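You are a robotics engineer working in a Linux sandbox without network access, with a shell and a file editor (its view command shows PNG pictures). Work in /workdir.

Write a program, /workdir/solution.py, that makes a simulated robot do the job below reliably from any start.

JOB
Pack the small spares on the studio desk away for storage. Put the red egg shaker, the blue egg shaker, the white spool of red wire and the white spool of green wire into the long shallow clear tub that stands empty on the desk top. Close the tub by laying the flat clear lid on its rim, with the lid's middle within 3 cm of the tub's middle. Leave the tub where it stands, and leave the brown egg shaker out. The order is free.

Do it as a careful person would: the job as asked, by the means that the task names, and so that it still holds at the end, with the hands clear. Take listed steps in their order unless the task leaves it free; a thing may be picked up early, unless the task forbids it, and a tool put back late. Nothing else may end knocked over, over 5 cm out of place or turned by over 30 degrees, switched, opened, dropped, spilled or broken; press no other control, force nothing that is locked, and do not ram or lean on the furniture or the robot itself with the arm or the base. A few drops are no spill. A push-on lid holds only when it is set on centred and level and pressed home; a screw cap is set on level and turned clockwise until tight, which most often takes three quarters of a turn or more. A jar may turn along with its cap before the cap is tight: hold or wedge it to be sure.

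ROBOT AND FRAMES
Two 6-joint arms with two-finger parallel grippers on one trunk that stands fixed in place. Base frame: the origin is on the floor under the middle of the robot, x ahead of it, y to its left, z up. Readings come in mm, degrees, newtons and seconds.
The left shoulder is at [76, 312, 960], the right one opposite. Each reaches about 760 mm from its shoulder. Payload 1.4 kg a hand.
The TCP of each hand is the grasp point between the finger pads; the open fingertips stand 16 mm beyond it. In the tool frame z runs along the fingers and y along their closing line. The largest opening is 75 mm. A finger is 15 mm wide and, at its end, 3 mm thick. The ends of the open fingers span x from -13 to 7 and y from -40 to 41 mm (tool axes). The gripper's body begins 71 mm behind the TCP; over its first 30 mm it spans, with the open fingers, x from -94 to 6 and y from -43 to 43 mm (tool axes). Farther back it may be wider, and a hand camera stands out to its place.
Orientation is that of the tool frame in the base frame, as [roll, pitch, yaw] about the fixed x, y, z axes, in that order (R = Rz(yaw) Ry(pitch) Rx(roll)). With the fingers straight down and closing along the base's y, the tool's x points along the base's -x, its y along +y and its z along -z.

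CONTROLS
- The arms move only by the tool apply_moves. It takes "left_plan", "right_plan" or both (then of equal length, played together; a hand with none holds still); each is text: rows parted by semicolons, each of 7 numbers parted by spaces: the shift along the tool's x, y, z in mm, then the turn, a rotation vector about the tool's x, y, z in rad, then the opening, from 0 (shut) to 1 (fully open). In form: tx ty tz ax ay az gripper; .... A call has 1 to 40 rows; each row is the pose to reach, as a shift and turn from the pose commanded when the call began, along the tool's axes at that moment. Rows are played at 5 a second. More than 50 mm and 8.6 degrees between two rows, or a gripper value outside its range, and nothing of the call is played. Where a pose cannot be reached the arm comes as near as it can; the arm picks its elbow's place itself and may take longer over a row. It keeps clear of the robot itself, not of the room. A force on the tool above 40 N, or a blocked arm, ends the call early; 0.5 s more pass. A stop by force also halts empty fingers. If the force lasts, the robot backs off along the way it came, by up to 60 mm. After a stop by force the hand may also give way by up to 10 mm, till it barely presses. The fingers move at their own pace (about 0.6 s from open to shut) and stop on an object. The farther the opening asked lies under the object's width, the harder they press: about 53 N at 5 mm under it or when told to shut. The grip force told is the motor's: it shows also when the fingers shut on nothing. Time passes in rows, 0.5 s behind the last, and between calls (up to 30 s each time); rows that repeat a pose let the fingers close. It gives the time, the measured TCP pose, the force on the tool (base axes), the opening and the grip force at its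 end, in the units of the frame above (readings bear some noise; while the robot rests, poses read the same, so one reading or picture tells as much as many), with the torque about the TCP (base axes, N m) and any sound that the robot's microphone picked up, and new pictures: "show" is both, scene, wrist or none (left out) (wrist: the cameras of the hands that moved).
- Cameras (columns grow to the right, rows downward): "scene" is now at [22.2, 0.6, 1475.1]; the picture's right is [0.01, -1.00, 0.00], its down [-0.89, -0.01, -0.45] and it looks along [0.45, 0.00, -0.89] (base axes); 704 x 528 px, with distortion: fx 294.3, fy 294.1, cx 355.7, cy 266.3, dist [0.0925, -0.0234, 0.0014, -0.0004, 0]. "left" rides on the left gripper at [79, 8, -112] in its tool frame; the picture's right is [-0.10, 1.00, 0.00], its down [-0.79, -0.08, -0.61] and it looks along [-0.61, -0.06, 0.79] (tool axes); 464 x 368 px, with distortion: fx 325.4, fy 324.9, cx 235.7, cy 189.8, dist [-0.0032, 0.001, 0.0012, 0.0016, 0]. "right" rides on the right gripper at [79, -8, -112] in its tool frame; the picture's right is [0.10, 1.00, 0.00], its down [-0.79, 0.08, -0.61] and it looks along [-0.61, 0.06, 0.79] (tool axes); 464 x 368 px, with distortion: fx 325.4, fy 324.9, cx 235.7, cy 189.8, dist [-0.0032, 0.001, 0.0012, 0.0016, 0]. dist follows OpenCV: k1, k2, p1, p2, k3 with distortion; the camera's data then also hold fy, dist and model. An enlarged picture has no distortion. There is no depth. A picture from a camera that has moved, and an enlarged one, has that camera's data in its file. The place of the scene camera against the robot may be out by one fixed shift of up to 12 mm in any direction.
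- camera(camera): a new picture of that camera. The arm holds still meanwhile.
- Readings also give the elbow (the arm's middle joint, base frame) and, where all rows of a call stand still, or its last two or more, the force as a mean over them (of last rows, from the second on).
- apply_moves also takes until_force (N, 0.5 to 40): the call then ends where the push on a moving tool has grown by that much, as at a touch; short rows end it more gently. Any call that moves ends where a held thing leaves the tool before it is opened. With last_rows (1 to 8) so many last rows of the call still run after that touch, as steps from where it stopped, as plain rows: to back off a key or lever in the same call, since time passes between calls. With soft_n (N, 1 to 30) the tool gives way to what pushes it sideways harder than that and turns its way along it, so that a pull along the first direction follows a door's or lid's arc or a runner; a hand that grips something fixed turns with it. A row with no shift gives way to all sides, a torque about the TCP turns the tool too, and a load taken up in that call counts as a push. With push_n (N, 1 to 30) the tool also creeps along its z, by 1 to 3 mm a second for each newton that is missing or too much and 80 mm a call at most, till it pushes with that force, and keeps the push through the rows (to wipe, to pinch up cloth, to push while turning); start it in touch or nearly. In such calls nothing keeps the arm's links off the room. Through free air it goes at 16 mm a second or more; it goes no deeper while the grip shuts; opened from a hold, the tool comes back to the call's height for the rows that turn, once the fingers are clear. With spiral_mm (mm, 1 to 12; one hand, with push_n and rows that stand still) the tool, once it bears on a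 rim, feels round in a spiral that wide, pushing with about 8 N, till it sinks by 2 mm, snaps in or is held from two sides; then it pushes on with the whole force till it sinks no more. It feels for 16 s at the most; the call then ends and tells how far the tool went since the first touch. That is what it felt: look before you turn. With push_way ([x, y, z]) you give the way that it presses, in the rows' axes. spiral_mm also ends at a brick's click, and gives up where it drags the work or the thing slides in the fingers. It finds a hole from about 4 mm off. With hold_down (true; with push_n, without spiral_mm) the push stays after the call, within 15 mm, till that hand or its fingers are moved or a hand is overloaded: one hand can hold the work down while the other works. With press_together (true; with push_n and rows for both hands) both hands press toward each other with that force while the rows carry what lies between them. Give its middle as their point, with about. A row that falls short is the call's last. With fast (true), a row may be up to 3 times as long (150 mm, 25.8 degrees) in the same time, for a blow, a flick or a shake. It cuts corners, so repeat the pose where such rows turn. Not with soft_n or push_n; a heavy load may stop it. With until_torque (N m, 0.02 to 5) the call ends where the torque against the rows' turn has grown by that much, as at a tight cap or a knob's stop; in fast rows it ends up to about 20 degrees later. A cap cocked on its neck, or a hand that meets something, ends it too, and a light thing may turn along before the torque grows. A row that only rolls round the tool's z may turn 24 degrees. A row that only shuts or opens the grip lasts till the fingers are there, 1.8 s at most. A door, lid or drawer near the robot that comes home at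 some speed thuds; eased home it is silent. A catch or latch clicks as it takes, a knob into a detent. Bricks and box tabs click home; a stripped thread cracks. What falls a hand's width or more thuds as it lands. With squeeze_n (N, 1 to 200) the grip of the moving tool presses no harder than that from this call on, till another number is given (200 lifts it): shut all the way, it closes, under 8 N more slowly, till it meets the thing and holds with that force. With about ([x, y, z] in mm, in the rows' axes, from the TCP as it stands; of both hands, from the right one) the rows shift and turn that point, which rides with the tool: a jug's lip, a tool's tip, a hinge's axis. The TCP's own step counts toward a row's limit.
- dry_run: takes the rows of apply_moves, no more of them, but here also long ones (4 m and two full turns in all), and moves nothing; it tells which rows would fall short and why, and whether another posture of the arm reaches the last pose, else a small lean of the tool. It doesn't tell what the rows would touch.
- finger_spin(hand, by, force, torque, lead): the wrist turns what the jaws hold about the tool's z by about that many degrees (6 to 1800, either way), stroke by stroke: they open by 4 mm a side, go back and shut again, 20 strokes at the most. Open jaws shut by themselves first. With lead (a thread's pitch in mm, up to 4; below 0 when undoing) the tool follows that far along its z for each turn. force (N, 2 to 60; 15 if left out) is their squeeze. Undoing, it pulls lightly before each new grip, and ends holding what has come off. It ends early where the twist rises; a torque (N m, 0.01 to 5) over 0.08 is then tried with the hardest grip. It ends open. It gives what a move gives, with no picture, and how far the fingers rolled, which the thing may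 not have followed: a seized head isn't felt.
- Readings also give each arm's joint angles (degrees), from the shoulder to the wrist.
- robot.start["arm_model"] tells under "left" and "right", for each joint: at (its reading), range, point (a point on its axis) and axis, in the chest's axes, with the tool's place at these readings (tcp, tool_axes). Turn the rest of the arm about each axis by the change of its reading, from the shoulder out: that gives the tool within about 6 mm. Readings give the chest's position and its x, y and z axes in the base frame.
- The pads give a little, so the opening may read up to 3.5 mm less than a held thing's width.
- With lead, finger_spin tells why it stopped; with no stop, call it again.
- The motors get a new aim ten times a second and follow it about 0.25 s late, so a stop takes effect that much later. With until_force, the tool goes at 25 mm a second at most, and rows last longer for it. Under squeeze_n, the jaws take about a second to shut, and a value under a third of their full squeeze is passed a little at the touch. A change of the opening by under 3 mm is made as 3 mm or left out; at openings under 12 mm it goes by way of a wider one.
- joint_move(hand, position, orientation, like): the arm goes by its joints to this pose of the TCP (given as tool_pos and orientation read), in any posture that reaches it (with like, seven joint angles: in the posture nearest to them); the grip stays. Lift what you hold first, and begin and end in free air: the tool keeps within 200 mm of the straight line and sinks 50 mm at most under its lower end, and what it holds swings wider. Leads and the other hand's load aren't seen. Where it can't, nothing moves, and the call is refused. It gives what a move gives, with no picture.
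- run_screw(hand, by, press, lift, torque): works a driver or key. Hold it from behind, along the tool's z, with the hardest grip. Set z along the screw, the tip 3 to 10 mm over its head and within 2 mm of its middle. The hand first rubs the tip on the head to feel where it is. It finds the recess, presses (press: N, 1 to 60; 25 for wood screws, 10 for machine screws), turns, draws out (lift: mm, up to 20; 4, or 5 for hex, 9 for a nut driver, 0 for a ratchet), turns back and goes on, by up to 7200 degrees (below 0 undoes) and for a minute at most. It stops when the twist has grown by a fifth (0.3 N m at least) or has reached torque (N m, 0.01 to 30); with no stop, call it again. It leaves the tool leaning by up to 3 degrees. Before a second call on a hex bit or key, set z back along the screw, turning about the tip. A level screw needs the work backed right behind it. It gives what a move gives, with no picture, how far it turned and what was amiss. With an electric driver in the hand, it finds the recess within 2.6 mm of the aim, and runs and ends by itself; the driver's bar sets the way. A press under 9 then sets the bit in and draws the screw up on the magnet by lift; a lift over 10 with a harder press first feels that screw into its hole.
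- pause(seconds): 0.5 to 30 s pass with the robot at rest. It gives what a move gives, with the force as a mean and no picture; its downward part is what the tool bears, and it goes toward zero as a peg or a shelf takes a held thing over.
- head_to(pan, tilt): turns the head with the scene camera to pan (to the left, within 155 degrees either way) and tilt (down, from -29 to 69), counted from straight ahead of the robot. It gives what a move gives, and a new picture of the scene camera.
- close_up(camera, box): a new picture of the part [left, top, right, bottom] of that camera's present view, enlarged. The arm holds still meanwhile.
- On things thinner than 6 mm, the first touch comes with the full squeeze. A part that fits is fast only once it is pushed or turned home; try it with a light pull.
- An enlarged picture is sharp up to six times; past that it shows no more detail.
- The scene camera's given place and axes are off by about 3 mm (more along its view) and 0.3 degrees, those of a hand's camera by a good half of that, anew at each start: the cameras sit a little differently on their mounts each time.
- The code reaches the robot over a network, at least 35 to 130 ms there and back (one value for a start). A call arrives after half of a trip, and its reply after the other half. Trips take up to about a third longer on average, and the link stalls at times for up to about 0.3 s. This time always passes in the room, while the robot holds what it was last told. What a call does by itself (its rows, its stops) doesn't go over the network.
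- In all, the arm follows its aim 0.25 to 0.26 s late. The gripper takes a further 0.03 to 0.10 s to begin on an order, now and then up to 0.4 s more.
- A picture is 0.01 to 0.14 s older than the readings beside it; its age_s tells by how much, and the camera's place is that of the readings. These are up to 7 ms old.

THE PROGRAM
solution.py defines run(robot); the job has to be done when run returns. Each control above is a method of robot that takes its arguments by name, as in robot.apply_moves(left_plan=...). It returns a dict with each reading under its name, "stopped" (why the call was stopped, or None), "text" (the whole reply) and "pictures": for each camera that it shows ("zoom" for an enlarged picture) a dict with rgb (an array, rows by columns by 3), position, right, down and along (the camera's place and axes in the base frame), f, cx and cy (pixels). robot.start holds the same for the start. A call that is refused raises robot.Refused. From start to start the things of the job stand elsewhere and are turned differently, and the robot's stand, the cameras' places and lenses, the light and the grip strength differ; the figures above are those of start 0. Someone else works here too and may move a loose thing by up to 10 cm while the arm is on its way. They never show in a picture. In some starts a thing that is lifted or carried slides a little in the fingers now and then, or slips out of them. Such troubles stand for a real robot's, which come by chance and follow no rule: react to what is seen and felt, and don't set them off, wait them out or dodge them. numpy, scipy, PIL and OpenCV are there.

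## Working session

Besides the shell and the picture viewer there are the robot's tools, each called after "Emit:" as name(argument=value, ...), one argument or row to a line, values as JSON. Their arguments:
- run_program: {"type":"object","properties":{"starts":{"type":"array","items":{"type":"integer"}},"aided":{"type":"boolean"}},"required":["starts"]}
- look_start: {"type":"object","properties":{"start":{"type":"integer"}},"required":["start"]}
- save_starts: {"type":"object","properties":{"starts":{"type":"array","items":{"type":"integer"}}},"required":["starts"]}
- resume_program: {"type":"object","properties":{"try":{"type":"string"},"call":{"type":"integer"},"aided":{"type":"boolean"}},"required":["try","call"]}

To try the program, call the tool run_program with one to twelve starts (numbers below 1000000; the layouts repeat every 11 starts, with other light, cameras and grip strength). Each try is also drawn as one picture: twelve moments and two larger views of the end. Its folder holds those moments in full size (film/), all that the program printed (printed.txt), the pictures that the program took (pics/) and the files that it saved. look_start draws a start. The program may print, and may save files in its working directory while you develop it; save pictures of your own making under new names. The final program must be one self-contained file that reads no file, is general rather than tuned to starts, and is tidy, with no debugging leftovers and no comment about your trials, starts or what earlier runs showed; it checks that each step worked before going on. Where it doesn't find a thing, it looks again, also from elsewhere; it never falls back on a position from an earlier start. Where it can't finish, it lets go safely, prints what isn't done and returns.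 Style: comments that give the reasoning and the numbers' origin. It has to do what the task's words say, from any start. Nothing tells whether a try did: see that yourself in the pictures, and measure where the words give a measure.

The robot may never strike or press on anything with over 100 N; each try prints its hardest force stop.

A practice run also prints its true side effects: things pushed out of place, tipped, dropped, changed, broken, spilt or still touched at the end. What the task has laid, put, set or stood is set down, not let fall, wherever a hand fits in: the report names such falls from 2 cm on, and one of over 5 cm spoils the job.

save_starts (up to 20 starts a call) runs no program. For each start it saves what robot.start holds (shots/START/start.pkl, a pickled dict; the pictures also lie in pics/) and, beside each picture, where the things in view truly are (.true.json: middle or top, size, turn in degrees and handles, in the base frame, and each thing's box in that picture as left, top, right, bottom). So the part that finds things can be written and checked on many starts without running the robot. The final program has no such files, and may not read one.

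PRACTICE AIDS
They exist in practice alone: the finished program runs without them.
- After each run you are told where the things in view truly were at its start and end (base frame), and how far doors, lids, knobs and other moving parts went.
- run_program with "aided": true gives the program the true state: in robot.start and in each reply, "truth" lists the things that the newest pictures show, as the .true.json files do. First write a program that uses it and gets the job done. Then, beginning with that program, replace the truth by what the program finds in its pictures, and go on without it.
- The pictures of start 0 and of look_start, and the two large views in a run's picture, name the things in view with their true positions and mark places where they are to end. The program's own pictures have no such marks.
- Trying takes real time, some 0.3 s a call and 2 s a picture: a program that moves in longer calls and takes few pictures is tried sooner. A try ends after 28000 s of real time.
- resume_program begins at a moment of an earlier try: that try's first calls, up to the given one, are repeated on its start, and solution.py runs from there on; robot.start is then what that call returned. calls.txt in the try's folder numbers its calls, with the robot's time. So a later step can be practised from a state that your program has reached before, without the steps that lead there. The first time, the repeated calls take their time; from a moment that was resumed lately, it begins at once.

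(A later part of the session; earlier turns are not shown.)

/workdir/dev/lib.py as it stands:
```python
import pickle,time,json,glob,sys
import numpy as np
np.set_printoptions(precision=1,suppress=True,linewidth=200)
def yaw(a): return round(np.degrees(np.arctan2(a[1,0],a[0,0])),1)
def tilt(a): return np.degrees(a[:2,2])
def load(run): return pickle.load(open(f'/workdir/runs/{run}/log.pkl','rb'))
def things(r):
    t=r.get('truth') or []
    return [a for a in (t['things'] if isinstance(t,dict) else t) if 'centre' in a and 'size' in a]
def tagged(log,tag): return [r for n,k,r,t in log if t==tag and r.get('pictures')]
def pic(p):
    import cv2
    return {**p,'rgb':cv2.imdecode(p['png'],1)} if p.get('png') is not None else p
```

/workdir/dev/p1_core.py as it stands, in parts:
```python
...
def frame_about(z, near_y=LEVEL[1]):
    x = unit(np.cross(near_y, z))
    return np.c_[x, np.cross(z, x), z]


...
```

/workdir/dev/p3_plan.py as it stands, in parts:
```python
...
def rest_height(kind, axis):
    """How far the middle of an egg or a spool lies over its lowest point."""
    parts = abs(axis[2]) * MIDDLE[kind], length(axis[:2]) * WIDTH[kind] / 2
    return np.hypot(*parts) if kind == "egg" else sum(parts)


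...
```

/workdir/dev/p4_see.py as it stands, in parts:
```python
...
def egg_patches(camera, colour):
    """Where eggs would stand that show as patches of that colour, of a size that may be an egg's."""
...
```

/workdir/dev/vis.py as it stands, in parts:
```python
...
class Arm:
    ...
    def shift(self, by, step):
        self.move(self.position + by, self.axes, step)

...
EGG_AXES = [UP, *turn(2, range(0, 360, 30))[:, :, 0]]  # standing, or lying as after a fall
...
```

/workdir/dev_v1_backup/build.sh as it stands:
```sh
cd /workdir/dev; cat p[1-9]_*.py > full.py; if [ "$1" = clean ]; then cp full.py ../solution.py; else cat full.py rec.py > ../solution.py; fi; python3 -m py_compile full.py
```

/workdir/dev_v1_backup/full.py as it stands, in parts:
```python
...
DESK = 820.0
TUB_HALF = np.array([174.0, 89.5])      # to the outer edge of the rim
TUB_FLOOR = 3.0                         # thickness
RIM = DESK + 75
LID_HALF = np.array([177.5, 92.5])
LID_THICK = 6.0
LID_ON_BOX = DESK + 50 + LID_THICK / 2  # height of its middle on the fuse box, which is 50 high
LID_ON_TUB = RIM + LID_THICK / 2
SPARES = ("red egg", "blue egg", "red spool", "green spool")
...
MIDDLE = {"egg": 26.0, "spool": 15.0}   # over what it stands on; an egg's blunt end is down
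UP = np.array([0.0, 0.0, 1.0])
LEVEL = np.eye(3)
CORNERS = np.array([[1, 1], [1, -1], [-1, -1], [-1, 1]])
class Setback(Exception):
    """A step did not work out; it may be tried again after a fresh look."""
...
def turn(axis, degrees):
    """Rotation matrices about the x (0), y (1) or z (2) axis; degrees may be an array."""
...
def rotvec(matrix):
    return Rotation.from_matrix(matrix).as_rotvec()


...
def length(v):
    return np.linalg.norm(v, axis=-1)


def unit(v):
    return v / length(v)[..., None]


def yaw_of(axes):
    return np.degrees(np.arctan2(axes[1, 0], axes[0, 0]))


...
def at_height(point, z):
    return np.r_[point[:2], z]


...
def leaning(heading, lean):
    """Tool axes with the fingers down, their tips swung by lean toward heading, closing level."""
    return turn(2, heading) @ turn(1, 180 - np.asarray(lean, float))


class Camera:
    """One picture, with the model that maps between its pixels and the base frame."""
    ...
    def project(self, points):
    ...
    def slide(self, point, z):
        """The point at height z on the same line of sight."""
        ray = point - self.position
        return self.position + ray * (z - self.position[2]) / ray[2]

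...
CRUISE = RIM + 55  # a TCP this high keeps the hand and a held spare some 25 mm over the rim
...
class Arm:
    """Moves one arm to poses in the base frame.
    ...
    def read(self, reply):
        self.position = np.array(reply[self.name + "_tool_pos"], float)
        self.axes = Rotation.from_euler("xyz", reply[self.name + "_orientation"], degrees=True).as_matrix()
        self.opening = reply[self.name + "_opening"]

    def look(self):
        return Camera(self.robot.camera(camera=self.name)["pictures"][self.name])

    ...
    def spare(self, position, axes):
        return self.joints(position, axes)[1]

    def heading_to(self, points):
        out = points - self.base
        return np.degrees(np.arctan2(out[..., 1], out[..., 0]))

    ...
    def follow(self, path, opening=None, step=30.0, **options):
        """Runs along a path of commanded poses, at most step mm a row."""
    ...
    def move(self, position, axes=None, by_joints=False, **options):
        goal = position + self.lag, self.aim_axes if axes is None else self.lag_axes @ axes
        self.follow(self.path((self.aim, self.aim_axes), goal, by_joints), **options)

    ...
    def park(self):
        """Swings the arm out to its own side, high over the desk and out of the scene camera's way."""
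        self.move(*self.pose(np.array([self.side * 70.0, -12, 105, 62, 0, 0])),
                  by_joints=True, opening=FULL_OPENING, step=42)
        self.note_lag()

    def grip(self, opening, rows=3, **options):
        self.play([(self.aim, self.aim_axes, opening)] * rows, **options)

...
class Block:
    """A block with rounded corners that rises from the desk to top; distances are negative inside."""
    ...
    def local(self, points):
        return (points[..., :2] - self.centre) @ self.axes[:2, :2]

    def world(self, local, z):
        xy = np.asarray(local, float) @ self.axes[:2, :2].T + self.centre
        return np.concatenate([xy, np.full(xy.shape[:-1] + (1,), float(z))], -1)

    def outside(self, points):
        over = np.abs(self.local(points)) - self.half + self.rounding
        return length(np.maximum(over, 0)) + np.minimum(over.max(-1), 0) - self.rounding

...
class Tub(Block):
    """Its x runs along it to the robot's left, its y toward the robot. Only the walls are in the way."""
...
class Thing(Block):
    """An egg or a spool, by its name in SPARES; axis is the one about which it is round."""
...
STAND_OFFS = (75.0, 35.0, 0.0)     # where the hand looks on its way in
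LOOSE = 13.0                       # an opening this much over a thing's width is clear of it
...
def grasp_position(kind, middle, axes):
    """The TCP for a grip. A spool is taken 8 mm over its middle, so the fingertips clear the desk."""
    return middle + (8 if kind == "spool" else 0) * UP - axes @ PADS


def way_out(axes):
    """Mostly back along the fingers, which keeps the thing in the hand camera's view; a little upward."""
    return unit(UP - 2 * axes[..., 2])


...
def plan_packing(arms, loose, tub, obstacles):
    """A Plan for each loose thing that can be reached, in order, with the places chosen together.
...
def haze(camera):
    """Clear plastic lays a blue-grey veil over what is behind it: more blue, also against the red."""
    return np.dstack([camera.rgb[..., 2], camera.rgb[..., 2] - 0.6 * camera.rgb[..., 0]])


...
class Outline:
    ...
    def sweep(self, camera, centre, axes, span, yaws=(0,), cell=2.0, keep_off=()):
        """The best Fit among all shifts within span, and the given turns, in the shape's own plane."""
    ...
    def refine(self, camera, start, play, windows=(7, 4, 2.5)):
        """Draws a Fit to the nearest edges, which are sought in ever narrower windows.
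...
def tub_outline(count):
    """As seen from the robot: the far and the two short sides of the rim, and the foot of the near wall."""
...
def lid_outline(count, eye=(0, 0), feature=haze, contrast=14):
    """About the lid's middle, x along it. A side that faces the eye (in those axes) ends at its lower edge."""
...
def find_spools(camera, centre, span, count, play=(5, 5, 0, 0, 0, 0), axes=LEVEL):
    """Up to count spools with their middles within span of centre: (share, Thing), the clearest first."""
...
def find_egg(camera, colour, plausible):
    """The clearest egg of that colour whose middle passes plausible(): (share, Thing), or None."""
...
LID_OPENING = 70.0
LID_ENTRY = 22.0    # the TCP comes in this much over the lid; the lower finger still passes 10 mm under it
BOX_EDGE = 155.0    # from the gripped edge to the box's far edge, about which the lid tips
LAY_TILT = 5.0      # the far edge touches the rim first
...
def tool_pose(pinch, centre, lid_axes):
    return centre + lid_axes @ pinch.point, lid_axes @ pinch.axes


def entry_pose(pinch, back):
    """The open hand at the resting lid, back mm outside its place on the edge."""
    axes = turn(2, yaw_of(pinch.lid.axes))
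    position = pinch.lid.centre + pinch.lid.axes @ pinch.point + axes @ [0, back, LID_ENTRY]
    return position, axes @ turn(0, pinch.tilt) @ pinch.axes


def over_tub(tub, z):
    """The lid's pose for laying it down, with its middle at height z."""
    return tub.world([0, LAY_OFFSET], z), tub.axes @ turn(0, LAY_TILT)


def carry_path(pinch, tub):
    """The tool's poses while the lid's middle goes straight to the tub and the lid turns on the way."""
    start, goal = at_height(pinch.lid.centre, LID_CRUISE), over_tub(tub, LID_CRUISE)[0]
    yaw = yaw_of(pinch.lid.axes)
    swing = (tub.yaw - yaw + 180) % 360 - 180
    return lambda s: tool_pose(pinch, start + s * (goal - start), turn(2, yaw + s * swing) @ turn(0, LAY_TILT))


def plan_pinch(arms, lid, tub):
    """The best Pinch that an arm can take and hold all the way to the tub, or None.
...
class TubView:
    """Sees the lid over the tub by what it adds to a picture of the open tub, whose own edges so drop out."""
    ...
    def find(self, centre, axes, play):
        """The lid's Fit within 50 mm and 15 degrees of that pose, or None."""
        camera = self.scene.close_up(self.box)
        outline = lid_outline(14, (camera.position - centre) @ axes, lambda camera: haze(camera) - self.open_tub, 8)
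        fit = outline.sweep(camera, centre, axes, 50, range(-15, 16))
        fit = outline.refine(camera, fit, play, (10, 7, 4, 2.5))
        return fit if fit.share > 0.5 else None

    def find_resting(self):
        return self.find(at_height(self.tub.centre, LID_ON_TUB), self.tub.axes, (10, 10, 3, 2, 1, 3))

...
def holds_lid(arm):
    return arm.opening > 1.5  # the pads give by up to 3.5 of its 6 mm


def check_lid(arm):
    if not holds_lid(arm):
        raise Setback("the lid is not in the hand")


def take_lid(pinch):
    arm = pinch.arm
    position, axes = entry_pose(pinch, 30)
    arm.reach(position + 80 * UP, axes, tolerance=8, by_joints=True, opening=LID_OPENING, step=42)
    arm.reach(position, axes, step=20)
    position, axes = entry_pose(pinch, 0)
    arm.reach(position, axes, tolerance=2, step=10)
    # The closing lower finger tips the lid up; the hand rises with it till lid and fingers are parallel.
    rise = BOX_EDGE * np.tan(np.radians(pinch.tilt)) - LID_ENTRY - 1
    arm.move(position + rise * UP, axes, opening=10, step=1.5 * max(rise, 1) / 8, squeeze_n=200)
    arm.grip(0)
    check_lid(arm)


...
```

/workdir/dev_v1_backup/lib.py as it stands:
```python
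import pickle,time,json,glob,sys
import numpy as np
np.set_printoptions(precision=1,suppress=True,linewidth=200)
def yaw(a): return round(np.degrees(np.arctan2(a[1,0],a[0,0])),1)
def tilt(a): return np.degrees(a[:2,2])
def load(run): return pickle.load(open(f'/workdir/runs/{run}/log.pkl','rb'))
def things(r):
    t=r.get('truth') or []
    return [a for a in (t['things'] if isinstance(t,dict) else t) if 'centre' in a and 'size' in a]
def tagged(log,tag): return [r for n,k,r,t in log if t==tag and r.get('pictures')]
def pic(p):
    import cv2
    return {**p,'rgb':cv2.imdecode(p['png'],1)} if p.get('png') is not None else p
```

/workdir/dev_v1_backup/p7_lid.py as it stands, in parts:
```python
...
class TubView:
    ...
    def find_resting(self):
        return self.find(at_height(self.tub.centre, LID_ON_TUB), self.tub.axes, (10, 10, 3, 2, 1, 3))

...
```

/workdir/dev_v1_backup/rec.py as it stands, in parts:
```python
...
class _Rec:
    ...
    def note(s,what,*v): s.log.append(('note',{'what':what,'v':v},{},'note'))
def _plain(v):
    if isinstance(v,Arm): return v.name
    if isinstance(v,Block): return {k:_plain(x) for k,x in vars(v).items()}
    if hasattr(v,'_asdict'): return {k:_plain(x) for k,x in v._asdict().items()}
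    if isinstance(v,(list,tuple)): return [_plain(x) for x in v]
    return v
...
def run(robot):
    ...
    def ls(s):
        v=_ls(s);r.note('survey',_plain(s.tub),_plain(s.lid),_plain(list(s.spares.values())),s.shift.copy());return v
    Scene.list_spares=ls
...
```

```bash
cd /workdir/dev; cat > p5_eyes.py <<'EOF'


# ---------------------------------------------------------------- the scene camera

HEAD_POSES = ((0, 52), (25, 44), (-25, 44), (0, 64))  # (pan, tilt); the first has the desk in the middle
# The part of the desk that the arms reach, as two overlapping halves: (middle, half size).
SEARCH_AREAS = (((585, 300), (205, 330)), ((585, -250), (205, 330)))


class Scene:
    """What the scene camera knows: the tub, the lid and the spares."""

    def __init__(self, robot):
        self.robot, self.head, self.view = robot, None, None
        self.shift = np.zeros(3)  # the camera is up to 12 mm from where it is said to be
        self.shifts = []
        self.tub, self.lid, self.spares = None, None, {}

    def face(self, head):
        if head != self.head:
            self.head, self.view = head, self.robot.head_to(pan=head[0], tilt=head[1])["pictures"]["scene"]

    def box(self, centre, half, z, yaw=0.0):
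        """The part of the picture, 4 by 3, that shows a level rectangle."""
        pixels = Camera(self.view, self.shift).project(Block(centre, yaw, half, z).world(CORNERS * half, z))
        size = np.array(self.view["rgb"].shape[1::-1]) - 1.0
        reach = size / 2 * min((np.ptp(pixels, axis=0) / size).max(), 1.0)
        middle = np.clip((pixels.min(0) + pixels.max(0)) / 2, reach, size - reach)
        return [int(v) for v in (*(middle - reach), *(middle + reach))]

    def close_up(self, box):
        return Camera(self.robot.close_up(camera="scene", box=box)["pictures"]["zoom"], self.shift)

    def search(self, look):
        """Tries look() from one pose of the head after another, and tells whether it succeeded."""
        found = any(self.face(head) or look() for head in HEAD_POSES)
        self.face(HEAD_POSES[0])
        return found

    def learn(self, miss):
        """Takes in by how much a hand found a thing beside the place that this camera gave."""
        self.shifts.append(self.shift[:2] + miss[:2])

    def survey(self):
        """A fresh look at the tub and the lid; the arms have to be parked."""
        if self.shifts:  # the added zero halves the weight of the first, single measurement
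            self.shift[:2] = np.median([np.zeros(2), *self.shifts], axis=0)
        packed, before = self.packed(), self.tub
        if not self.search(self.find_tub):
            raise Setback("the tub is not to be seen")
        for thing in packed:  # they go where the tub goes
            middle = self.tub.world(before.local(thing.middle), thing.middle[2])
            self.spares[thing.name] = Thing(thing.name, middle, thing.axis)
        if not self.search(self.find_lid):
            self.lid = None

    def find_tub(self):
        tub = self.tub and self.tub_again(0.7)
        if tub is None:
            camera = self.close_up(self.box((585, 0), (205, 560), RIM))
            fit = tub_outline(6).sweep(camera, np.array([585, 0, RIM]), LEVEL, (170, 400), range(45, 136, 2), cell=3)
            camera = self.close_up(self.box(fit.centre, TUB_HALF + 40, RIM, yaw_of(fit.axes)))
            fit = tub_outline(16).refine(camera, fit, (10, 10, 10, 0, 0, 3))
            if fit.share < 0.6 or abs(fit.centre[2] - RIM) > 30:
                return False
            # The rim's apparent size gives its height; what that misses by is the camera's error in height.
            self.shift[2] += RIM - fit.centre[2]
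            tub = Tub(fit.centre, yaw_of(fit.axes))
        self.tub = tub
        return True

    def tub_again(self, least):
        """The Tub within 110 mm of where it was, if that share of its outline shows, or None."""
        camera = self.close_up(self.box(self.tub.centre, TUB_HALF + 110, RIM, self.tub.yaw))
        fit = tub_outline(8).sweep(camera, at_height(self.tub.centre, RIM), self.tub.axes, 110, range(-14, 15, 2))
        fit = tub_outline(16).refine(camera, fit, (10, 10, 0, 0, 0, 3))
        return Tub(fit.centre, yaw_of(fit.axes)) if fit.share >= least else None

    def find_lid(self):
        """Seeks the lid near where it was last seen, then on either side of the tub, turned any way."""
        lid = self.lid and self.lid_again()
        for centre in ((585, -330), (585, 330)):
            lid = lid or self.seek_lid(centre, (205, 330), range(-90, 90, 3))
        self.lid = lid or self.lid
        return lid is not None

    def lid_again(self):
        return self.seek_lid(self.lid.centre, (30, 30), yaw_of(self.lid.axes) + np.arange(-6, 7, 3))

    def seek_lid(self, centre, span, yaws):
        """The Fit of the lid where it lies on its box, or None."""
        off_tub = [Block(self.tub.centre, self.tub.yaw, TUB_HALF / 2, RIM)]
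        camera = self.close_up(self.box(centre, np.add(span, 160), LID_ON_BOX))
        fit = lid_outline(5).sweep(camera, at_height(centre, LID_ON_BOX), LEVEL, span, yaws, cell=3, keep_off=off_tub)
        camera = self.close_up(self.box(fit.centre, LID_HALF + 30, LID_ON_BOX, yaw_of(fit.axes)))
        fit = lid_outline(14, (camera.position - fit.centre) @ fit.axes).refine(camera, fit, (10, 10, 2, 0, 0, 3))
        return fit if fit.share > 0.6 else None

    def find_spares(self, camera, centre, span):
        """The spares that a picture shows within span of centre, by name."""
        seen = find_spools(camera, at_height(centre, DESK + MIDDLE["spool"]), span, 2)
        for colour in ("red", "blue"):
            eggs = [find_egg(camera, colour, middle, 20, 40) for middle in egg_patches(camera, colour)
                    if (np.abs(middle[:2] - centre) < span).all()]
            seen += [(share, egg) for share, egg in eggs if share > 0.65]  # other coloured things give up to 0.57
        found = {}
        for _, thing in sorted(seen, key=lambda pair: pair[0]):  # the clearest one stays
            z = DESK + rest_height(thing.kind, thing.axis)
            middle = camera.slide(thing.middle, z)
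            if self.tub.outside(middle) < 0:
                middle = camera.slide(middle, z + TUB_FLOOR)
            found[thing.name] = Thing(thing.name, middle, thing.axis)
        return found

    def list_spares(self):
        """Looks over the desk. A spare that was in the tub and is not seen outside it is still in there."""
        found = {thing.name: thing for thing in self.packed()}
        for centre, span in SEARCH_AREAS:
            found.update(self.find_spares(self.close_up(self.box(centre, span, DESK)), centre, span))
        self.spares = found
        return len(found) == len(SPARES)

    def packed(self):
        return [thing for thing in self.spares.values() if self.tub.outside(thing.middle) < -15]

    def loose(self):
        return [thing for thing in self.spares.values() if thing not in self.packed()]

    def obstacles(self):
        if self.lid is None:
            return self.packed()
        top = self.lid.centre[2] + LID_THICK / 2
        return [Block(self.lid.centre, yaw_of(self.lid.axes), LID_HALF, top), *self.packed()]
EOF
cat > p6_spares.py <<'EOF'


# ---------------------------------------------------------------- packing the spares

SPARE_SQUEEZE = 25  # N: holds these light things firmly without squeezing the egg out
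TRIES = 6           # for each spare


def withdraw(arm):
    """Takes the empty hand straight up, then out of the way; after a stop it goes on from where it is."""
    for tries_left in (2, 1, 0):
        try:
            arm.rise()
            return arm.park()
        except Setback:
            if not tries_left:
                raise


def sight(arm, thing):
    """The Thing as the hand's camera sees it within about 30 mm of where it should be, or None.

    Its distance comes from its size. So its place against the fingers is right to about 2 mm,
    although the hand itself lies some degrees from where it is read.
    """
    camera = arm.look()
    if thing.kind == "egg":
        found = [find_egg(camera, thing.colour, thing.middle, 25, 24, [thing.axis, *EGG_AXES[1:]])]
    else:
        found = find_spools(camera, thing.middle, 30, 1, (5, 5, 8, 5, 5, 0), frame_about(thing.axis))
    return next((Thing(thing.name, seen.middle, seen.axis) for share, seen in found if share >= 0.6), None)


def approach(scene, plan, leeway):
    """Brings the open fingers round the thing, looking on the way in; returns it as the hand saw it."""
    _, thing, arm, pick, _ = plan

    def stand_off(off):
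        return grasp_position(thing.kind, thing.middle, pick.axes) + off * way_out(pick.axes)

    arm.reach(at_height(stand_off(STAND_OFFS[0]), CRUISE), pick.axes, 40, 12, far=True, opening=pick.opening)
    for off in STAND_OFFS:
        arm.reach(stand_off(off), pick.axes, 20, tolerance=6 if off else 4)
        seen = sight(arm, thing)
        if off and (seen is None or length(seen.middle - plan.thing.middle) > leeway):
            raise Setback(f"the {thing.name} is not where it was seen")
        # Between the fingers a thing is half hidden and seen very flat, so that look may only fine-tune.
        if off or seen and length(seen.middle - thing.middle) < 8:
            thing = seen
    arm.reach(stand_off(0), pick.axes, 10, tolerance=2)
    if length(thing.middle - plan.thing.middle) < 15:
        scene.learn(thing.middle - plan.thing.middle)
    return thing


def holds_spare(arm):
    return arm.opening > 20  # the narrowest grip is a spool by its flanges, 30 mm


def check_hold(arm, thing):
    if not holds_spare(arm):
        raise Setback(f"the {thing.name} is not in the {arm.name} hand")


def hover(arm, position, axes):
    arm.reach(at_height(position, CRUISE), axes, 30, tolerance=8, far=True)


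def lower(arm, position, axes):
    """Goes from cruising height straight down to the pose, ever more slowly."""
    arm.reach(position + 40 * UP, axes, 20, tolerance=4)
    arm.reach(position + 12 * UP, axes, 10, tolerance=2.5)
    arm.move(position, axes, 5)


def carry_into_tub(scene, plan, thing):
    """Lifts the gripped thing and lowers it onto the tub's floor; returns it as it stands there."""
    arm, place = plan.arm, plan.place
    height_error = thing.middle[2] - plan.thing.middle[2]  # of this arm's readings
    held, axis = (thing.middle - arm.position) @ arm.axes, thing.axis @ arm.axes  # in the tool frame
    position = grasp_position(thing.kind, place.middle, place.axes)
    arm.rise()
    check_hold(arm, thing)
    hover(arm, position, place.axes)
    check_hold(arm, thing)
    # The arm hides up to half of the rim, which is enough to tell whether the tub is still there.
    tub = scene.tub_again(0.45)
    if tub and length(tub.centre - scene.tub.centre) > 10:
        raise Setback("the tub has been moved")

    # The thing may have slid in the fingers; its lowest point is to meet the floor.
    expected = Thing(thing.name, arm.position + arm.axes @ held, arm.axes @ axis)
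    seen = sight(arm, expected)
    if seen and length(seen.middle - expected.middle) < 15:
        held = (seen.middle - arm.position) @ arm.axes
        axis = seen.axis @ arm.axes if thing.kind == "spool" else axis
    z = DESK + TUB_FLOOR + rest_height(thing.kind, place.axes @ axis) - (place.axes @ held)[2] + height_error
    lower(arm, at_height(position, z - 1), place.axes)
    check_hold(arm, thing)
    return Thing(thing.name, at_height(arm.position + arm.axes @ held, place.middle[2]))


def pack(scene, plan, leeway):
    """Moves one spare into the tub. After a setback, what is still in the hand goes back where it stood."""
    arm = plan.arm
    try:
        thing = approach(scene, plan, leeway)
        origin = arm.position, arm.axes
        try:
            arm.grip(0, rows=5, squeeze_n=SPARE_SQUEEZE)
            check_hold(arm, thing)
            scene.spares[thing.name] = carry_into_tub(scene, plan, thing)
        except Setback:
            arm.grip(0)
            if holds_spare(arm):
                arm.rise()
                hover(arm, *origin)
                lower(arm, *origin)
            raise
        finally:
            arm.grip(thing.width + LOOSE)
    finally:
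        withdraw(arm)


def seek_with_hands(scene, arms):
    """Looks for missing spares with the hands' cameras, which see behind things that hide them from the head."""
    for arm in arms:
        for y in (450, 250, 50):
            # With the fingers down, the camera looks 38 degrees ahead of them, at the desk's middle.
            position = np.array([470, arm.side * y, CRUISE + 50])
            arm.move(position, leaning(arm.heading_to(position), 0), 40, far=True)
            scene.spares = {**scene.find_spares(arm.look(), (585, 1.3 * arm.side * y), (205, 200)), **scene.spares}
        arm.park()


def pack_spares(scene, arms):
    """Packs whatever a fresh look finds outside the tub, till nothing is left or can be done."""
    failed = {name: [] for name in SPARES}
    for _ in range(TRIES * len(SPARES)):
        scene.survey()
        if not scene.list_spares() and not scene.loose() and not scene.search(scene.list_spares):
            seek_with_hands(scene, arms)
        plans = plan_packing(arms, scene.loose(), scene.tub, scene.obstacles(), sum(failed.values(), []))
        plan = next((plan for plan in plans if len(failed[plan.thing.name]) < TRIES), None)
        if plan is None:
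            return
        try:
            # Camera and arm disagree by up to 20 mm; more means that the thing has been moved, unless it recurs.
            pack(scene, plan, leeway=20 + 6 * len(failed[plan.thing.name]))
        except Setback as setback:
            print(f"Trying again: {setback}.")
            failed[plan.thing.name].append(plan)
EOF
python3 - <<'EOF'
def sub(f,a,b):
    s=open(f).read(); assert s.count(a)==1,(f,a,s.count(a)); open(f,'w').write(s.replace(a,b))
f='p7_lid.py'
s=open(f).read()
i=s.index('def take_lid(pinch):')
s=s[:i]+'''def approach_lid(scene, pinch):
    """Brings the open fingers round the lid's edge, and makes sure on the way that it still lies there."""
    arm = pinch.arm
    position, axes = entry_pose(pinch, 30)
    arm.reach(position + 80 * UP, axes, 40, tolerance=8, far=True, opening=LID_OPENING)
    for pose, step, tolerance in ((entry_pose(pinch, 30), 20, 3), (entry_pose(pinch, 0), 10, 2)):
        lid = scene.lid_again()
        if lid is None or length(lid.centre - scene.lid.centre) > 10:
            raise Setback("the lid is not where it was seen")
        arm.reach(*pose, step, tolerance)


def pinch_lid(pinch):
    """The closing lower finger tips the lid up; the hand rises with it till lid and fingers are parallel."""
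    position, axes = entry_pose(pinch, 0)
    rise = BOX_EDGE * np.tan(np.radians(pinch.tilt)) - LID_ENTRY - 1
    pinch.arm.move(position + rise * UP, axes, max(rise, 1) / 4, opening=10, squeeze_n=200)
    pinch.arm.grip(0)
    check_lid(pinch.arm)


def lay_lid(pinch, view):
    """Carries the pinched lid over the tub and lowers it till its far edge is on the rim."""
    arm, path = pinch.arm, carry_path(pinch, view.tub)
    arm.reach(*path(0), 15, tolerance=6)  # under the load the arm sags by centimetres at first
    check_lid(arm)
    arm.follow(path, 22)
    touch = LID_ON_TUB + LID_HALF[1] * np.sin(np.radians(LAY_TILT))
    for z in (touch + 25, touch + 12, touch + 12, touch + 12):
        check_lid(arm)
        # Seeing the lid against the tub takes out the errors of the arm and any slide in the fingers.
        axes = arm.axes @ pinch.axes.T
        lid = view.find(arm.position - axes @ pinch.point, axes, (10, 10, 8, 5, 4, 3))
        if lid is None:
            raise Setback("the lid is not to be seen over the tub")
        pinch = pinch._replace(point=(arm.position - lid.centre) @ lid.axes, axes=lid.axes.T @ arm.axes)
        centre, axes = over_tub(view.tub, z)
        if length(lid.centre - centre) < 3 and np.degrees(length(rotvec(lid.axes @ axes.T))) < 1.2:
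            break
        arm.reach(*tool_pose(pinch, centre, axes), 10, tolerance=2)
    arm.move(*tool_pose(pinch, *over_tub(view.tub, touch - 2)), 4)
    check_lid(arm)


def release_lid(arm):
    """The lower finger lets the near edge down as the grip slowly opens; then the hand backs out level."""
    for opening in (14, 22, 30, 40, 50):
        arm.grip(opening, rows=2)
    arm.shift(-40 * unit(arm.axes[:, 2] * [1, 1, 0]), 10)


def move_lid(scene, arms, view):
    """Moves the lid onto the tub. After a setback, a lid that is still in the hand goes back on its box."""
    pinch = scene.lid and plan_pinch(arms, scene.lid, scene.tub)
    if pinch is None:
        raise Setback("no hand can take the lid" if scene.lid else "the lid is not to be seen")
    arm = pinch.arm
    try:
        approach_lid(scene, pinch)
        origin = arm.position, arm.axes
        try:
            pinch_lid(pinch)
            lay_lid(pinch, view)
        except Setback:
            arm.grip(0)
            if holds_lid(arm):
                path = carry_path(pinch, view.tub)
                here = min(np.linspace(0, 1, 21), key=lambda s: length(path(s)[0] - arm.position))
                arm.reach(*path(here), 15, tolerance=8)
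                arm.follow(lambda s: path(here - s * here), 22)
                arm.move(*origin, 10)
            raise
        finally:
            release_lid(arm)
    finally:
        withdraw(arm)


def push_lid(arms, view, lid, axis):
    """Slides the resting lid along its x (0) or y (1) to the tub's middle, with shut fingertips."""
    offset, yaw = view.offset(lid)
    side = np.sign(offset[axis])
    way = -side * turn(2, yaw_of(lid.axes))[:, axis]
    # A push of d at a lever e turns the lid by about d e / (190 mm)^2; that takes out its turn as well.
    longest = 0.6 * LID_HALF[1 - axis]
    lever = np.clip(np.radians(yaw) * 190**2 / abs(offset[axis]), -longest, longest)
    edge = lid.centre - LID_HALF[axis] * way + lever * np.cross(UP, way)
    # Leaning by 45 degrees the fingers' sloping front stands upright, so the height matters little.
    tool = leaning(view.tub.yaw - 90, 45)
    contact = np.array([-19.0, 0, 10]) if axis else np.array([-5.0, 0, 6]) + 6 * way @ tool
    position = edge - tool @ contact
    arm = max(arms, key=lambda arm: arm.spare(position, tool))
    try:
        arm.reach(at_height(position - 20 * way, CRUISE), tool, 40, tolerance=8, far=True, opening=0)
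        arm.reach(position - 20 * way, tool, 15, tolerance=2)
        # Where the fingers meet the edge is known to 5 mm, so the first stroke stops that much short.
        depth = abs(offset[axis]) - 5
        for _ in range(4):
            arm.move(position + depth * way, tool, 4)
            lid = view.find_resting()
            rest = side * view.offset(lid)[0][axis] if lid else 0
            if rest < 2:
                break
            depth += min(rest, 10)
        arm.shift(-20 * way, 10)
    finally:
        withdraw(arm)


def close_tub(scene, arms):
    """Lays the lid on the tub and centres it. Returns its offset and turn as last seen, or None."""
    view = TubView(scene)
    for _ in range(4):
        try:
            move_lid(scene, arms, view)
        except Setback as setback:
            print(f"Trying again: {setback}.")
        if view.find_resting():
            break
        scene.survey()
    for pushes_left in (3, 2, 1, 0):
        lid = view.find_resting()
        if lid is None:
            return None
        offset, yaw = view.offset(lid)
        # Along the tub first, while both ends of the rim carry the lid. No hand gets behind the far edge.
        axis = 0 if abs(offset[0]) > 7 else 1 if offset[1] > 5 else None
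        if axis is None or not pushes_left:
            return offset, yaw
        try:
            push_lid(arms, view, lid, axis)
        except Setback as setback:
            print(f"Trying again: {setback}.")


def run(robot):
    scene, arms = Scene(robot), [Arm(robot, "left"), Arm(robot, "right")]
    lid = None
    try:
        for arm in arms:
            arm.shift(np.array([-15, 0, 60]), 20)  # the hands start low, just before the desk and the lid
            arm.park()
        pack_spares(scene, arms)
        lid = close_tub(scene, arms)
    except (Setback, robot.Refused) as trouble:
        print(f"Stopped: {trouble}.")
    packed = [thing.name for thing in scene.packed()]
    for name in SPARES:
        if name not in packed:
            print(f"Not done: the {name} was not seen in the tub.")
    if lid is None or length(lid[0]) > 30:
        print("Not done: the lid does not lie on the middle of the tub.")
    else:
        print(f"The lid lies {length(lid[0]):.0f} mm from the tub's middle, turned by {lid[1]:.1f} degrees.")
'''
open(f,'w').write(s)
EOF
cat > t16.py <<'EOF'
# resting-lid fit: free or level
from lib import *
exec(open('full.py').read())
for run in sys.argv[1:]:
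    log=load(run);base=None
    for i,(n,k,r,tag) in enumerate(log):
        if n=='note' and k['what']=='survey': sv=k['v']
        if n=='close_up' and '__init__' in tag:
            base=haze(Camera(pic(r['pictures']['zoom']),sv[3]));tub=Tub(sv[0]['centre'],sv[0]['yaw'])
        if n=='close_up' and 'find_resting' in tag:
            cam=Camera(pic(r['pictures']['zoom']),sv[3]);D={t['name']:t for t in things(r)}
            true=Tub(D['clear tub']['centre'],D['clear tub']['yaw']+90).local(np.array(D['tub lid']['centre']))
            c=at_height(tub.centre,LID_ON_TUB)
            o=lid_outline(14,(cam.position-c)@tub.axes,lambda cam:haze(cam)-base,8);f=o.sweep(cam,c,tub.axes,50,range(-15,16))
            s=''
            for play in((10,10,3,2,1,3),(10,10,0,0,0,3)):
                g=o.refine(cam,f,play,(10,7,4,2.5));s+=f' | {g.share:.2f} {tub.local(g.centre)-true}'
            g=o.refine(cam,f,play,(4,2.5));s+=f' | {g.share:.2f} {tub.local(g.centre)-true}'
            print(run[-2:],i,'P' if 'push' in tag else ' ',true,f'{f.share:.2f}',tub.local(f.centre)-true,s)
EOF
sh build.sh; python3 t16.py 008_start3{3,4} 009_start3{5,7,8,9} 009_start43
```

```text
33 198   [-0. 17.] 1.00 [-0.  1.]  | 1.00 [-0.1  0.3] | 1.00 [ 0.2 -0.2] | 1.00 [ 0.1 -0.2]
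33 200   [-0. 17.] 1.00 [-0.  1.]  | 1.00 [-0.1  0.4] | 1.00 [ 0.1 -0.2] | 1.00 [ 0.1 -0.2]
33 206 P [-0. 16.] 0.83 [0. 0.]  | 0.81 [-0.   0.6] | 0.81 [0.1 0.1] | 0.81 [0.1 0.1]
33 209 P [-1.  7.] 0.79 [ 1. -1.]  | 0.77 [-0.3  0. ] | 0.77 [-0.1 -0.8] | 0.77 [-0.1 -0.9]
33 212 P [-2. -0.] 0.88 [ 0. -2.]  | 0.77 [-0.9 -4.7] | 0.82 [ 0.2 -0.1] | 0.82 [ 0.2 -0.1]
33 219   [-2. -0.] 1.00 [-0.  0.]  | 1.00 [-0.1  0.5] | 1.00 [ 0.1 -0.1] | 1.00 [ 0.1 -0.1]
34 211   [-1.4 17.1] 1.00 [-0.6 -1.1]  | 1.00 [-0.1  0.3] | 1.00 [-0.1 -1.1] | 1.00 [-0.1 -1.1]
34 213   [-1.4 17.1] 1.00 [-0.6 -1.1]  | 1.00 [-0.2  0.2] | 1.00 [-0.2 -1.1] | 1.00 [-0.2 -1.1]
34 220 P [-1.4 16.1] 0.75 [ 1.4 -0.1]  | 0.75 [0.1 0.7] | 0.75 [ 0.4 -0.6] | 0.75 [ 0.4 -0.6]
34 223 P [-1.8  6.1] 0.75 [-0.2 -0.1]  | 0.83 [-0.4 -7.5] | 0.74 [ 0.4 -0.5] | 0.74 [ 0.4 -0.5]
34 230   [-1.8  6.1] 1.00 [-0.2 -0.1]  | 1.00 [0.3 0.8] | 0.99 [ 0.2 -0.6] | 1.00 [ 0.2 -0.6]
34 237 P [-1.8  6.1] 0.77 [-0.2 -0.1]  | 0.77 [0.3 1. ] | 0.77 [ 0.4 -0.5] | 0.77 [ 0.4 -0.5]
34 240 P [-1.8  6.1] 0.77 [-0.2 -0.1]  | 0.76 [0.3 0.8] | 0.74 [ 0.5 -0.6] | 0.76 [ 0.5 -0.5]
34 243 P [-0.9  2. ] 0.77 [ 0.9 -0. ]  | 0.76 [-0.2  0.9] | 0.76 [-0.2 -0.4] | 0.75 [-0.2 -0.4]
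34 246 P [-1. -1.] 0.87 [ 1. -3.]  | 0.88 [-0.3 -2.8] | 0.77 [ 0.2 -1. ] | 0.77 [ 0.2 -1. ]
34 253   [-1. -1.] 1.00 [ 1. -1.]  | 1.00 [0.2 0.1] | 0.95 [ 0. -1.] | 0.95 [ 0.1 -1. ]
35 236   [ 1. 18.] 1.00 [-1.  0.]  | 1.00 [-0.3  0.4] | 1.00 [-0.3 -0.5] | 1.00 [-0.3 -0.5]
35 238   [ 1. 18.] 1.00 [-1.  0.]  | 1.00 [-0.2  0.4] | 1.00 [-0.3 -0.5] | 1.00 [-0.3 -0.5]
35 244 P [-0. 12.] 0.81 [ 0. -0.]  | 0.77 [0.3 0.4] | 0.76 [ 0.2 -0.4] | 0.76 [ 0.1 -0.4]
35 247 P [-1.  1.] 0.82 [ 1. -3.]  | 0.81 [-0.9 -5.8] | 0.76 [-0.3 -0.2] | 0.76 [-0.3 -0.1]
35 254   [-1.  1.] 1.00 [ 1. -1.]  | 0.87 [-0.8 -6.1] | 0.99 [-0.2 -0.1] | 0.99 [-0.2 -0.1]
37 198   [-0. 17.] 1.00 [0. 1.]  | 1.00 [-0.3  0.8] | 1.00 [-0.1 -0.1] | 1.00 [-0.2 -0.1]
37 200   [-0. 17.] 1.00 [0. 1.]  | 1.00 [-0.4  1. ] | 1.00 [-0.2 -0.1] | 1.00 [-0.2 -0. ]
37 207 P [-0. 17.] 0.77 [0. 1.]  | 0.76 [-0.4  0.7] | 0.75 [-0.3  0. ] | 0.75 [-0.2  0.1]
37 210 P [-0.  9.] 0.73 [ 0. -1.]  | 0.74 [-0.2  0.5] | 0.73 [-0.1 -0.2] | 0.73 [-0.1 -0.2]
37 213 P [ 1. -1.] 0.79 [-1. -3.]  | 0.79 [-0.6 -2.9] | 0.73 [-0.8 -0.5] | 0.73 [-0.8 -0.5]
37 219   [ 1. -1.] 0.97 [-1. -1.]  | 1.00 [-0.8  0.5] | 0.93 [-0.7 -0.5] | 0.90 [-0.7 -0.5]
38 206   [-0.4 18. ] 1.00 [ 0.4 -0. ]  | 1.00 [-0.1  1.6] | 0.99 [0.1 0.7] | 0.99 [0.1 0.7]
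38 208   [-0.4 18. ] 1.00 [ 0.4 -0. ]  | 1.00 [-0.2  1.5] | 1.00 [0.2 0.7] | 1.00 [0.2 0.7]
38 214 P [-0.4 17. ] 0.77 [0.4 1. ]  | 0.75 [-0.1  1.4] | 0.75 [0.4 0.4] | 0.74 [0.3 0.4]
38 217 P [1.2 7. ] 0.77 [-1.2 -1. ]  | 0.81 [-2.5 -6.7] | 0.76 [-0.1 -0.7] | 0.76 [-0.1 -0.7]
38 224   [1.2 7. ] 1.00 [-1.2 -1. ]  | 1.00 [-0.6  0.3] | 1.00 [-0.2 -0.5] | 0.99 [-0.2 -0.5]
38 231 P [1.2 7. ] 0.80 [-1.2 -1. ]  | 0.81 [-0.6  0.4] | 0.80 [-0.1 -0.8] | 0.80 [-0.1 -0.8]
38 234 P [1.2 7. ] 0.79 [-1.2 -1. ]  | 0.77 [-0.5  0.4] | 0.77 [-0.1 -0.7] | 0.77 [-0.1 -0.6]
38 237 P [2.1 1.9] 0.77 [-0.1  0.1]  | 0.83 [-1.8 -3.7] | 0.77 [0.1 0.4] | 0.77 [0.1 0.4]
38 244   [2.1 1.9] 1.00 [-0.1  0.1]  | 1.00 [-0.5  1.6] | 1.00 [0.  0.5] | 1.00 [0.  0.5]
39 217   [-0. 17.] 1.00 [ 0. -1.]  | 1.00 [-0.3  0.7] | 0.98 [-0.1 -0.5] | 0.96 [-0.1 -0.5]
39 219   [-0. 17.] 1.00 [ 0. -1.]  | 1.00 [-0.3  0.6] | 0.99 [-0.  -0.5] | 0.99 [-0.1 -0.5]
39 226 P [-0. 11.] 0.77 [ 0. -1.]  | 0.77 [-0.7  0.5] | 0.68 [-0.6 -0.3] | 0.69 [-0.6 -0.3]
39 229 P [-1.  2.] 0.77 [-1. -0.]  | 0.77 [-0.3  0.8] | 0.76 [-0.4  0.1] | 0.76 [-0.4  0. ]
39 232 P [-1. -1.] 0.88 [-1. -3.]  | 0.79 [-1.  -4.6] | 0.65 [-0.5 -0.1] | 0.65 [-0.5 -0. ]
39 239   [-1. -1.] 1.00 [-1. -1.]  | 0.99 [-0.5  0.2] | 0.83 [-0.3 -0.3] | 0.82 [-0.3 -0.3]
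43 205   [ 1. 18.] 1.00 [-1. -0.]  | 1.00 [-0.8  0.3] | 1.00 [-0.4 -0.4] | 1.00 [-0.4 -0.4]
43 207   [ 1. 18.] 1.00 [-1. -0.]  | 1.00 [-0.8  0.2] | 1.00 [-0.4 -0.4] | 1.00 [-0.4 -0.4]
43 214 P [-0. 11.] 0.77 [ 0. -1.]  | 0.76 [-0.6  0.4] | 0.76 [-0.6 -0.4] | 0.76 [-0.5 -0.5]
43 217 P [-1.  2.] 0.83 [-1. -4.]  | 0.81 [-1.3 -7.2] | 0.77 [-0.2 -1.1] | 0.77 [-0.3 -1.1]
43 223   [-1.  1.] 1.00 [1. 1.]  | 1.00 [-0.4  0.8] | 1.00 [-0.2  0. ] | 1.00 [-0.2  0. ]
```

```bash
cd /workdir/dev; sed -i 's/self.tub.axes, (10, 10, 3, 2, 1, 3))/self.tub.axes, (10, 10, 0, 0, 0, 3))/' p7_lid.py; python3 - <<'EOF'
s=open('rec.py').read()
s=s.replace("r.note('survey',_plain(s.tub),_plain(s.lid),","r.note('survey',_plain(s.tub),_plain(s.lid),")
open('rec.py','w').write(s)
EOF
sh build.sh; python3 - <<'EOF'
import sys; sys.path.insert(0,'/workdir/dev')
from lib import *
log=load('009_start35')
n,k,r,t=[e for e in log if e[0]=='apply_moves'][20]
print(r.keys()); print(r['text'][:900]); print(r['truth'] if 'truth' in r else None)
EOF
```

```text
dict_keys(['stopped', 'text', 't', 'left_tool_pos', 'left_orientation', 'left_force', 'left_wrist_torque', 'left_opening', 'left_grasp_force', 'left_joint angles', 'left_elbow', 'right_tool_pos', 'right_orientation', 'right_force', 'right_wrist_torque', 'right_opening', 'right_grasp_force', 'right_joint angles', 'right_elbow', "right joints allow a turn about the tool's z of", 'chest position', 'chest axes', 'head pan, tilt', 'truth', 'pictures'])
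t: 69.2
left_tool_pos: [154.6, 557.1, 1028.1]
left_orientation: [179.8, 24.6, -110.4]
left_force: [-0.3, 2.1, 0.3]
left_wrist_torque: [-0.05, 0.02, -0.03]
left_opening: 75.1
left_grasp_force: 0.1
left_joint angles: [-69.7, -11.7, 0.0, 104.9, 62.3, 90.1, -0.1]
left_elbow: [48.1, 267.8, 1217.9]
right_tool_pos: [458.6, -219.6, 950.3]
right_orientation: [179.3, 24.9, -89.7]
right_force: [-2.3, -0.5, -3.4]
right_wrist_torque: [0.05, -0.08, 0.01]
right_opening: 42.5
right_grasp_force: 20.3
right_joint angles: [7.1, 29.2, 0.0, 73.8, 74.6, 65.2, -82.8]
right_elbow: [208.2, -281.1, 1190.1]
right joints allow a turn about the tool's z of: [210.0, -30.0]
chest position: [0.1, -0.1, 960.0]
chest axes: [[1.0, 0.0, 0.0], [0.0, 1.0, 0.0], [0.0, 0.0, 1.0]]
head pan, tilt: [0.0, 52.1]
[{'name': 'wire spool', 'centre': [524.0, 351.0, 835.0], 'size': [56.0, 55.0, 30.0], 'yaw': -123.0, 'tilt': 0, 'foot_top_z': [820.0, 850.0]}, {'name': 'clear tub', 'top': [530.0, 50.0, 823.0], 'size': [146.0, 316.0], 'yaw': 0.0}, {'name': 'egg shaker', 'centre': [541.0, 445.0, 848.0], 'size': [44.0, 44.0, 56.0], 'yaw': -176.0, 'tilt': 0, 'foot_top_z': [820.0, 876.0]}, {'name': 'egg shaker', 'centre': [460.0, -218.0, 953.0], 'size': [44.0, 44.0, 56.0], 'yaw': -164.0, 'tilt': 1, 'foot_top_z': [924.0, 981.0]}, {'name': 'wire spool', 'centre': [555.0, -187.0, 835.0], 'size': [56.0, 55.0, 30.0], 'yaw': 93.0, 'tilt': 0, 'foot_top_z': [820.0, 850.0]}, {'name': 'tub lid', 'centre': [510.0, -370.0, 873.0], 'size': [185.0, 355.0, 6.0], 'yaw': -90.0, 'tilt': 0, 'foot_top_z': [870.0, 876.0]}, {'name': 'clear tub', 'centre': [530.0, 50.0, 857.0], 'size': [170.0, 340.0, 75.0], 'yaw': 0.0, 'tilt': 0, 'foot_top_z': [820.0, 895.0]}, {'name': 'fuse box', 'centre': [510.0, -370.0, 845.0], 'size': [125.0, 100.0, 50.0], 'yaw':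 -90.0, 'tilt': 0, 'foot_top_z': [820.0, 870.0]}, {'name': 'wrist rest', 'centre': [670.0, -135.0, 829.0], 'corners': [[689.0, -207.0, 825.0], [688.0, -63.0, 833.0], [652.0, -63.0, 825.0], [652.0, -207.0, 833.0]], 'top_z': 838.0}, {'name': 'index card', 'centre': [710.0, -315.0, 821.0], 'size': [170.0, 110.0, 2.0], 'yaw': -102.0, 'tilt': 0, 'foot_top_z': [820.0, 822.0]}, {'name': 'black note key', 'centre': [521.0, -203.0, 617.0], 'handles': [[496.0, -203.0, 627.0]], 'moves': 'slides', 'axis': [0.0, 0.0, -1.0], 'now': -0.0, 'shut_open': [0.0, 9.0]}, {'name': 'computer mouse', 'centre': [770.0, -135.0, 839.0], 'size': [63.0, 112.0, 38.0], 'yaw': -80.0, 'tilt': 0, 'foot_top_z': [820.0, 858.0]}, {'name': 'black note key', 'centre': [521.0, -250.0, 617.0], 'handles': [[496.0, -250.0, 627.0]], 'moves': 'slides', 'axis': [0.0, 0.0, -1.0], 'now': -0.0, 'shut_open': [0.0, 9.0]}, {'name': 'black note key', 'centre': [521.0, -179.0, 617.0], 'handles': [[496.0, -179.0, 627.0]], 'moves': 'slides', 'axis': [0.0, 0.0, -1.0], 'now': -0.0, 'shut_open': [0.0, 9.0]}, {'name': 'white note key', 'centre': [487.0, -216.0, 610.0], 'handles': [[453.0, -215.0, 616.0]], 'moves': 'slides', 'axis': [0.0, 0.0, -1.0], 'now': -0.0, 'shut_open': [0.0, 9.0]}, {'name': 'white note key', 'centre': [487.0, -236.0, 610.0], 'handles': [[453.0, -238.0, 616.0]], 'moves': 'slides', 'axis': [0.0, 0.0, -1.0], 'now': -0.0, 'shut_open': [0.0, 9.0]}]
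```

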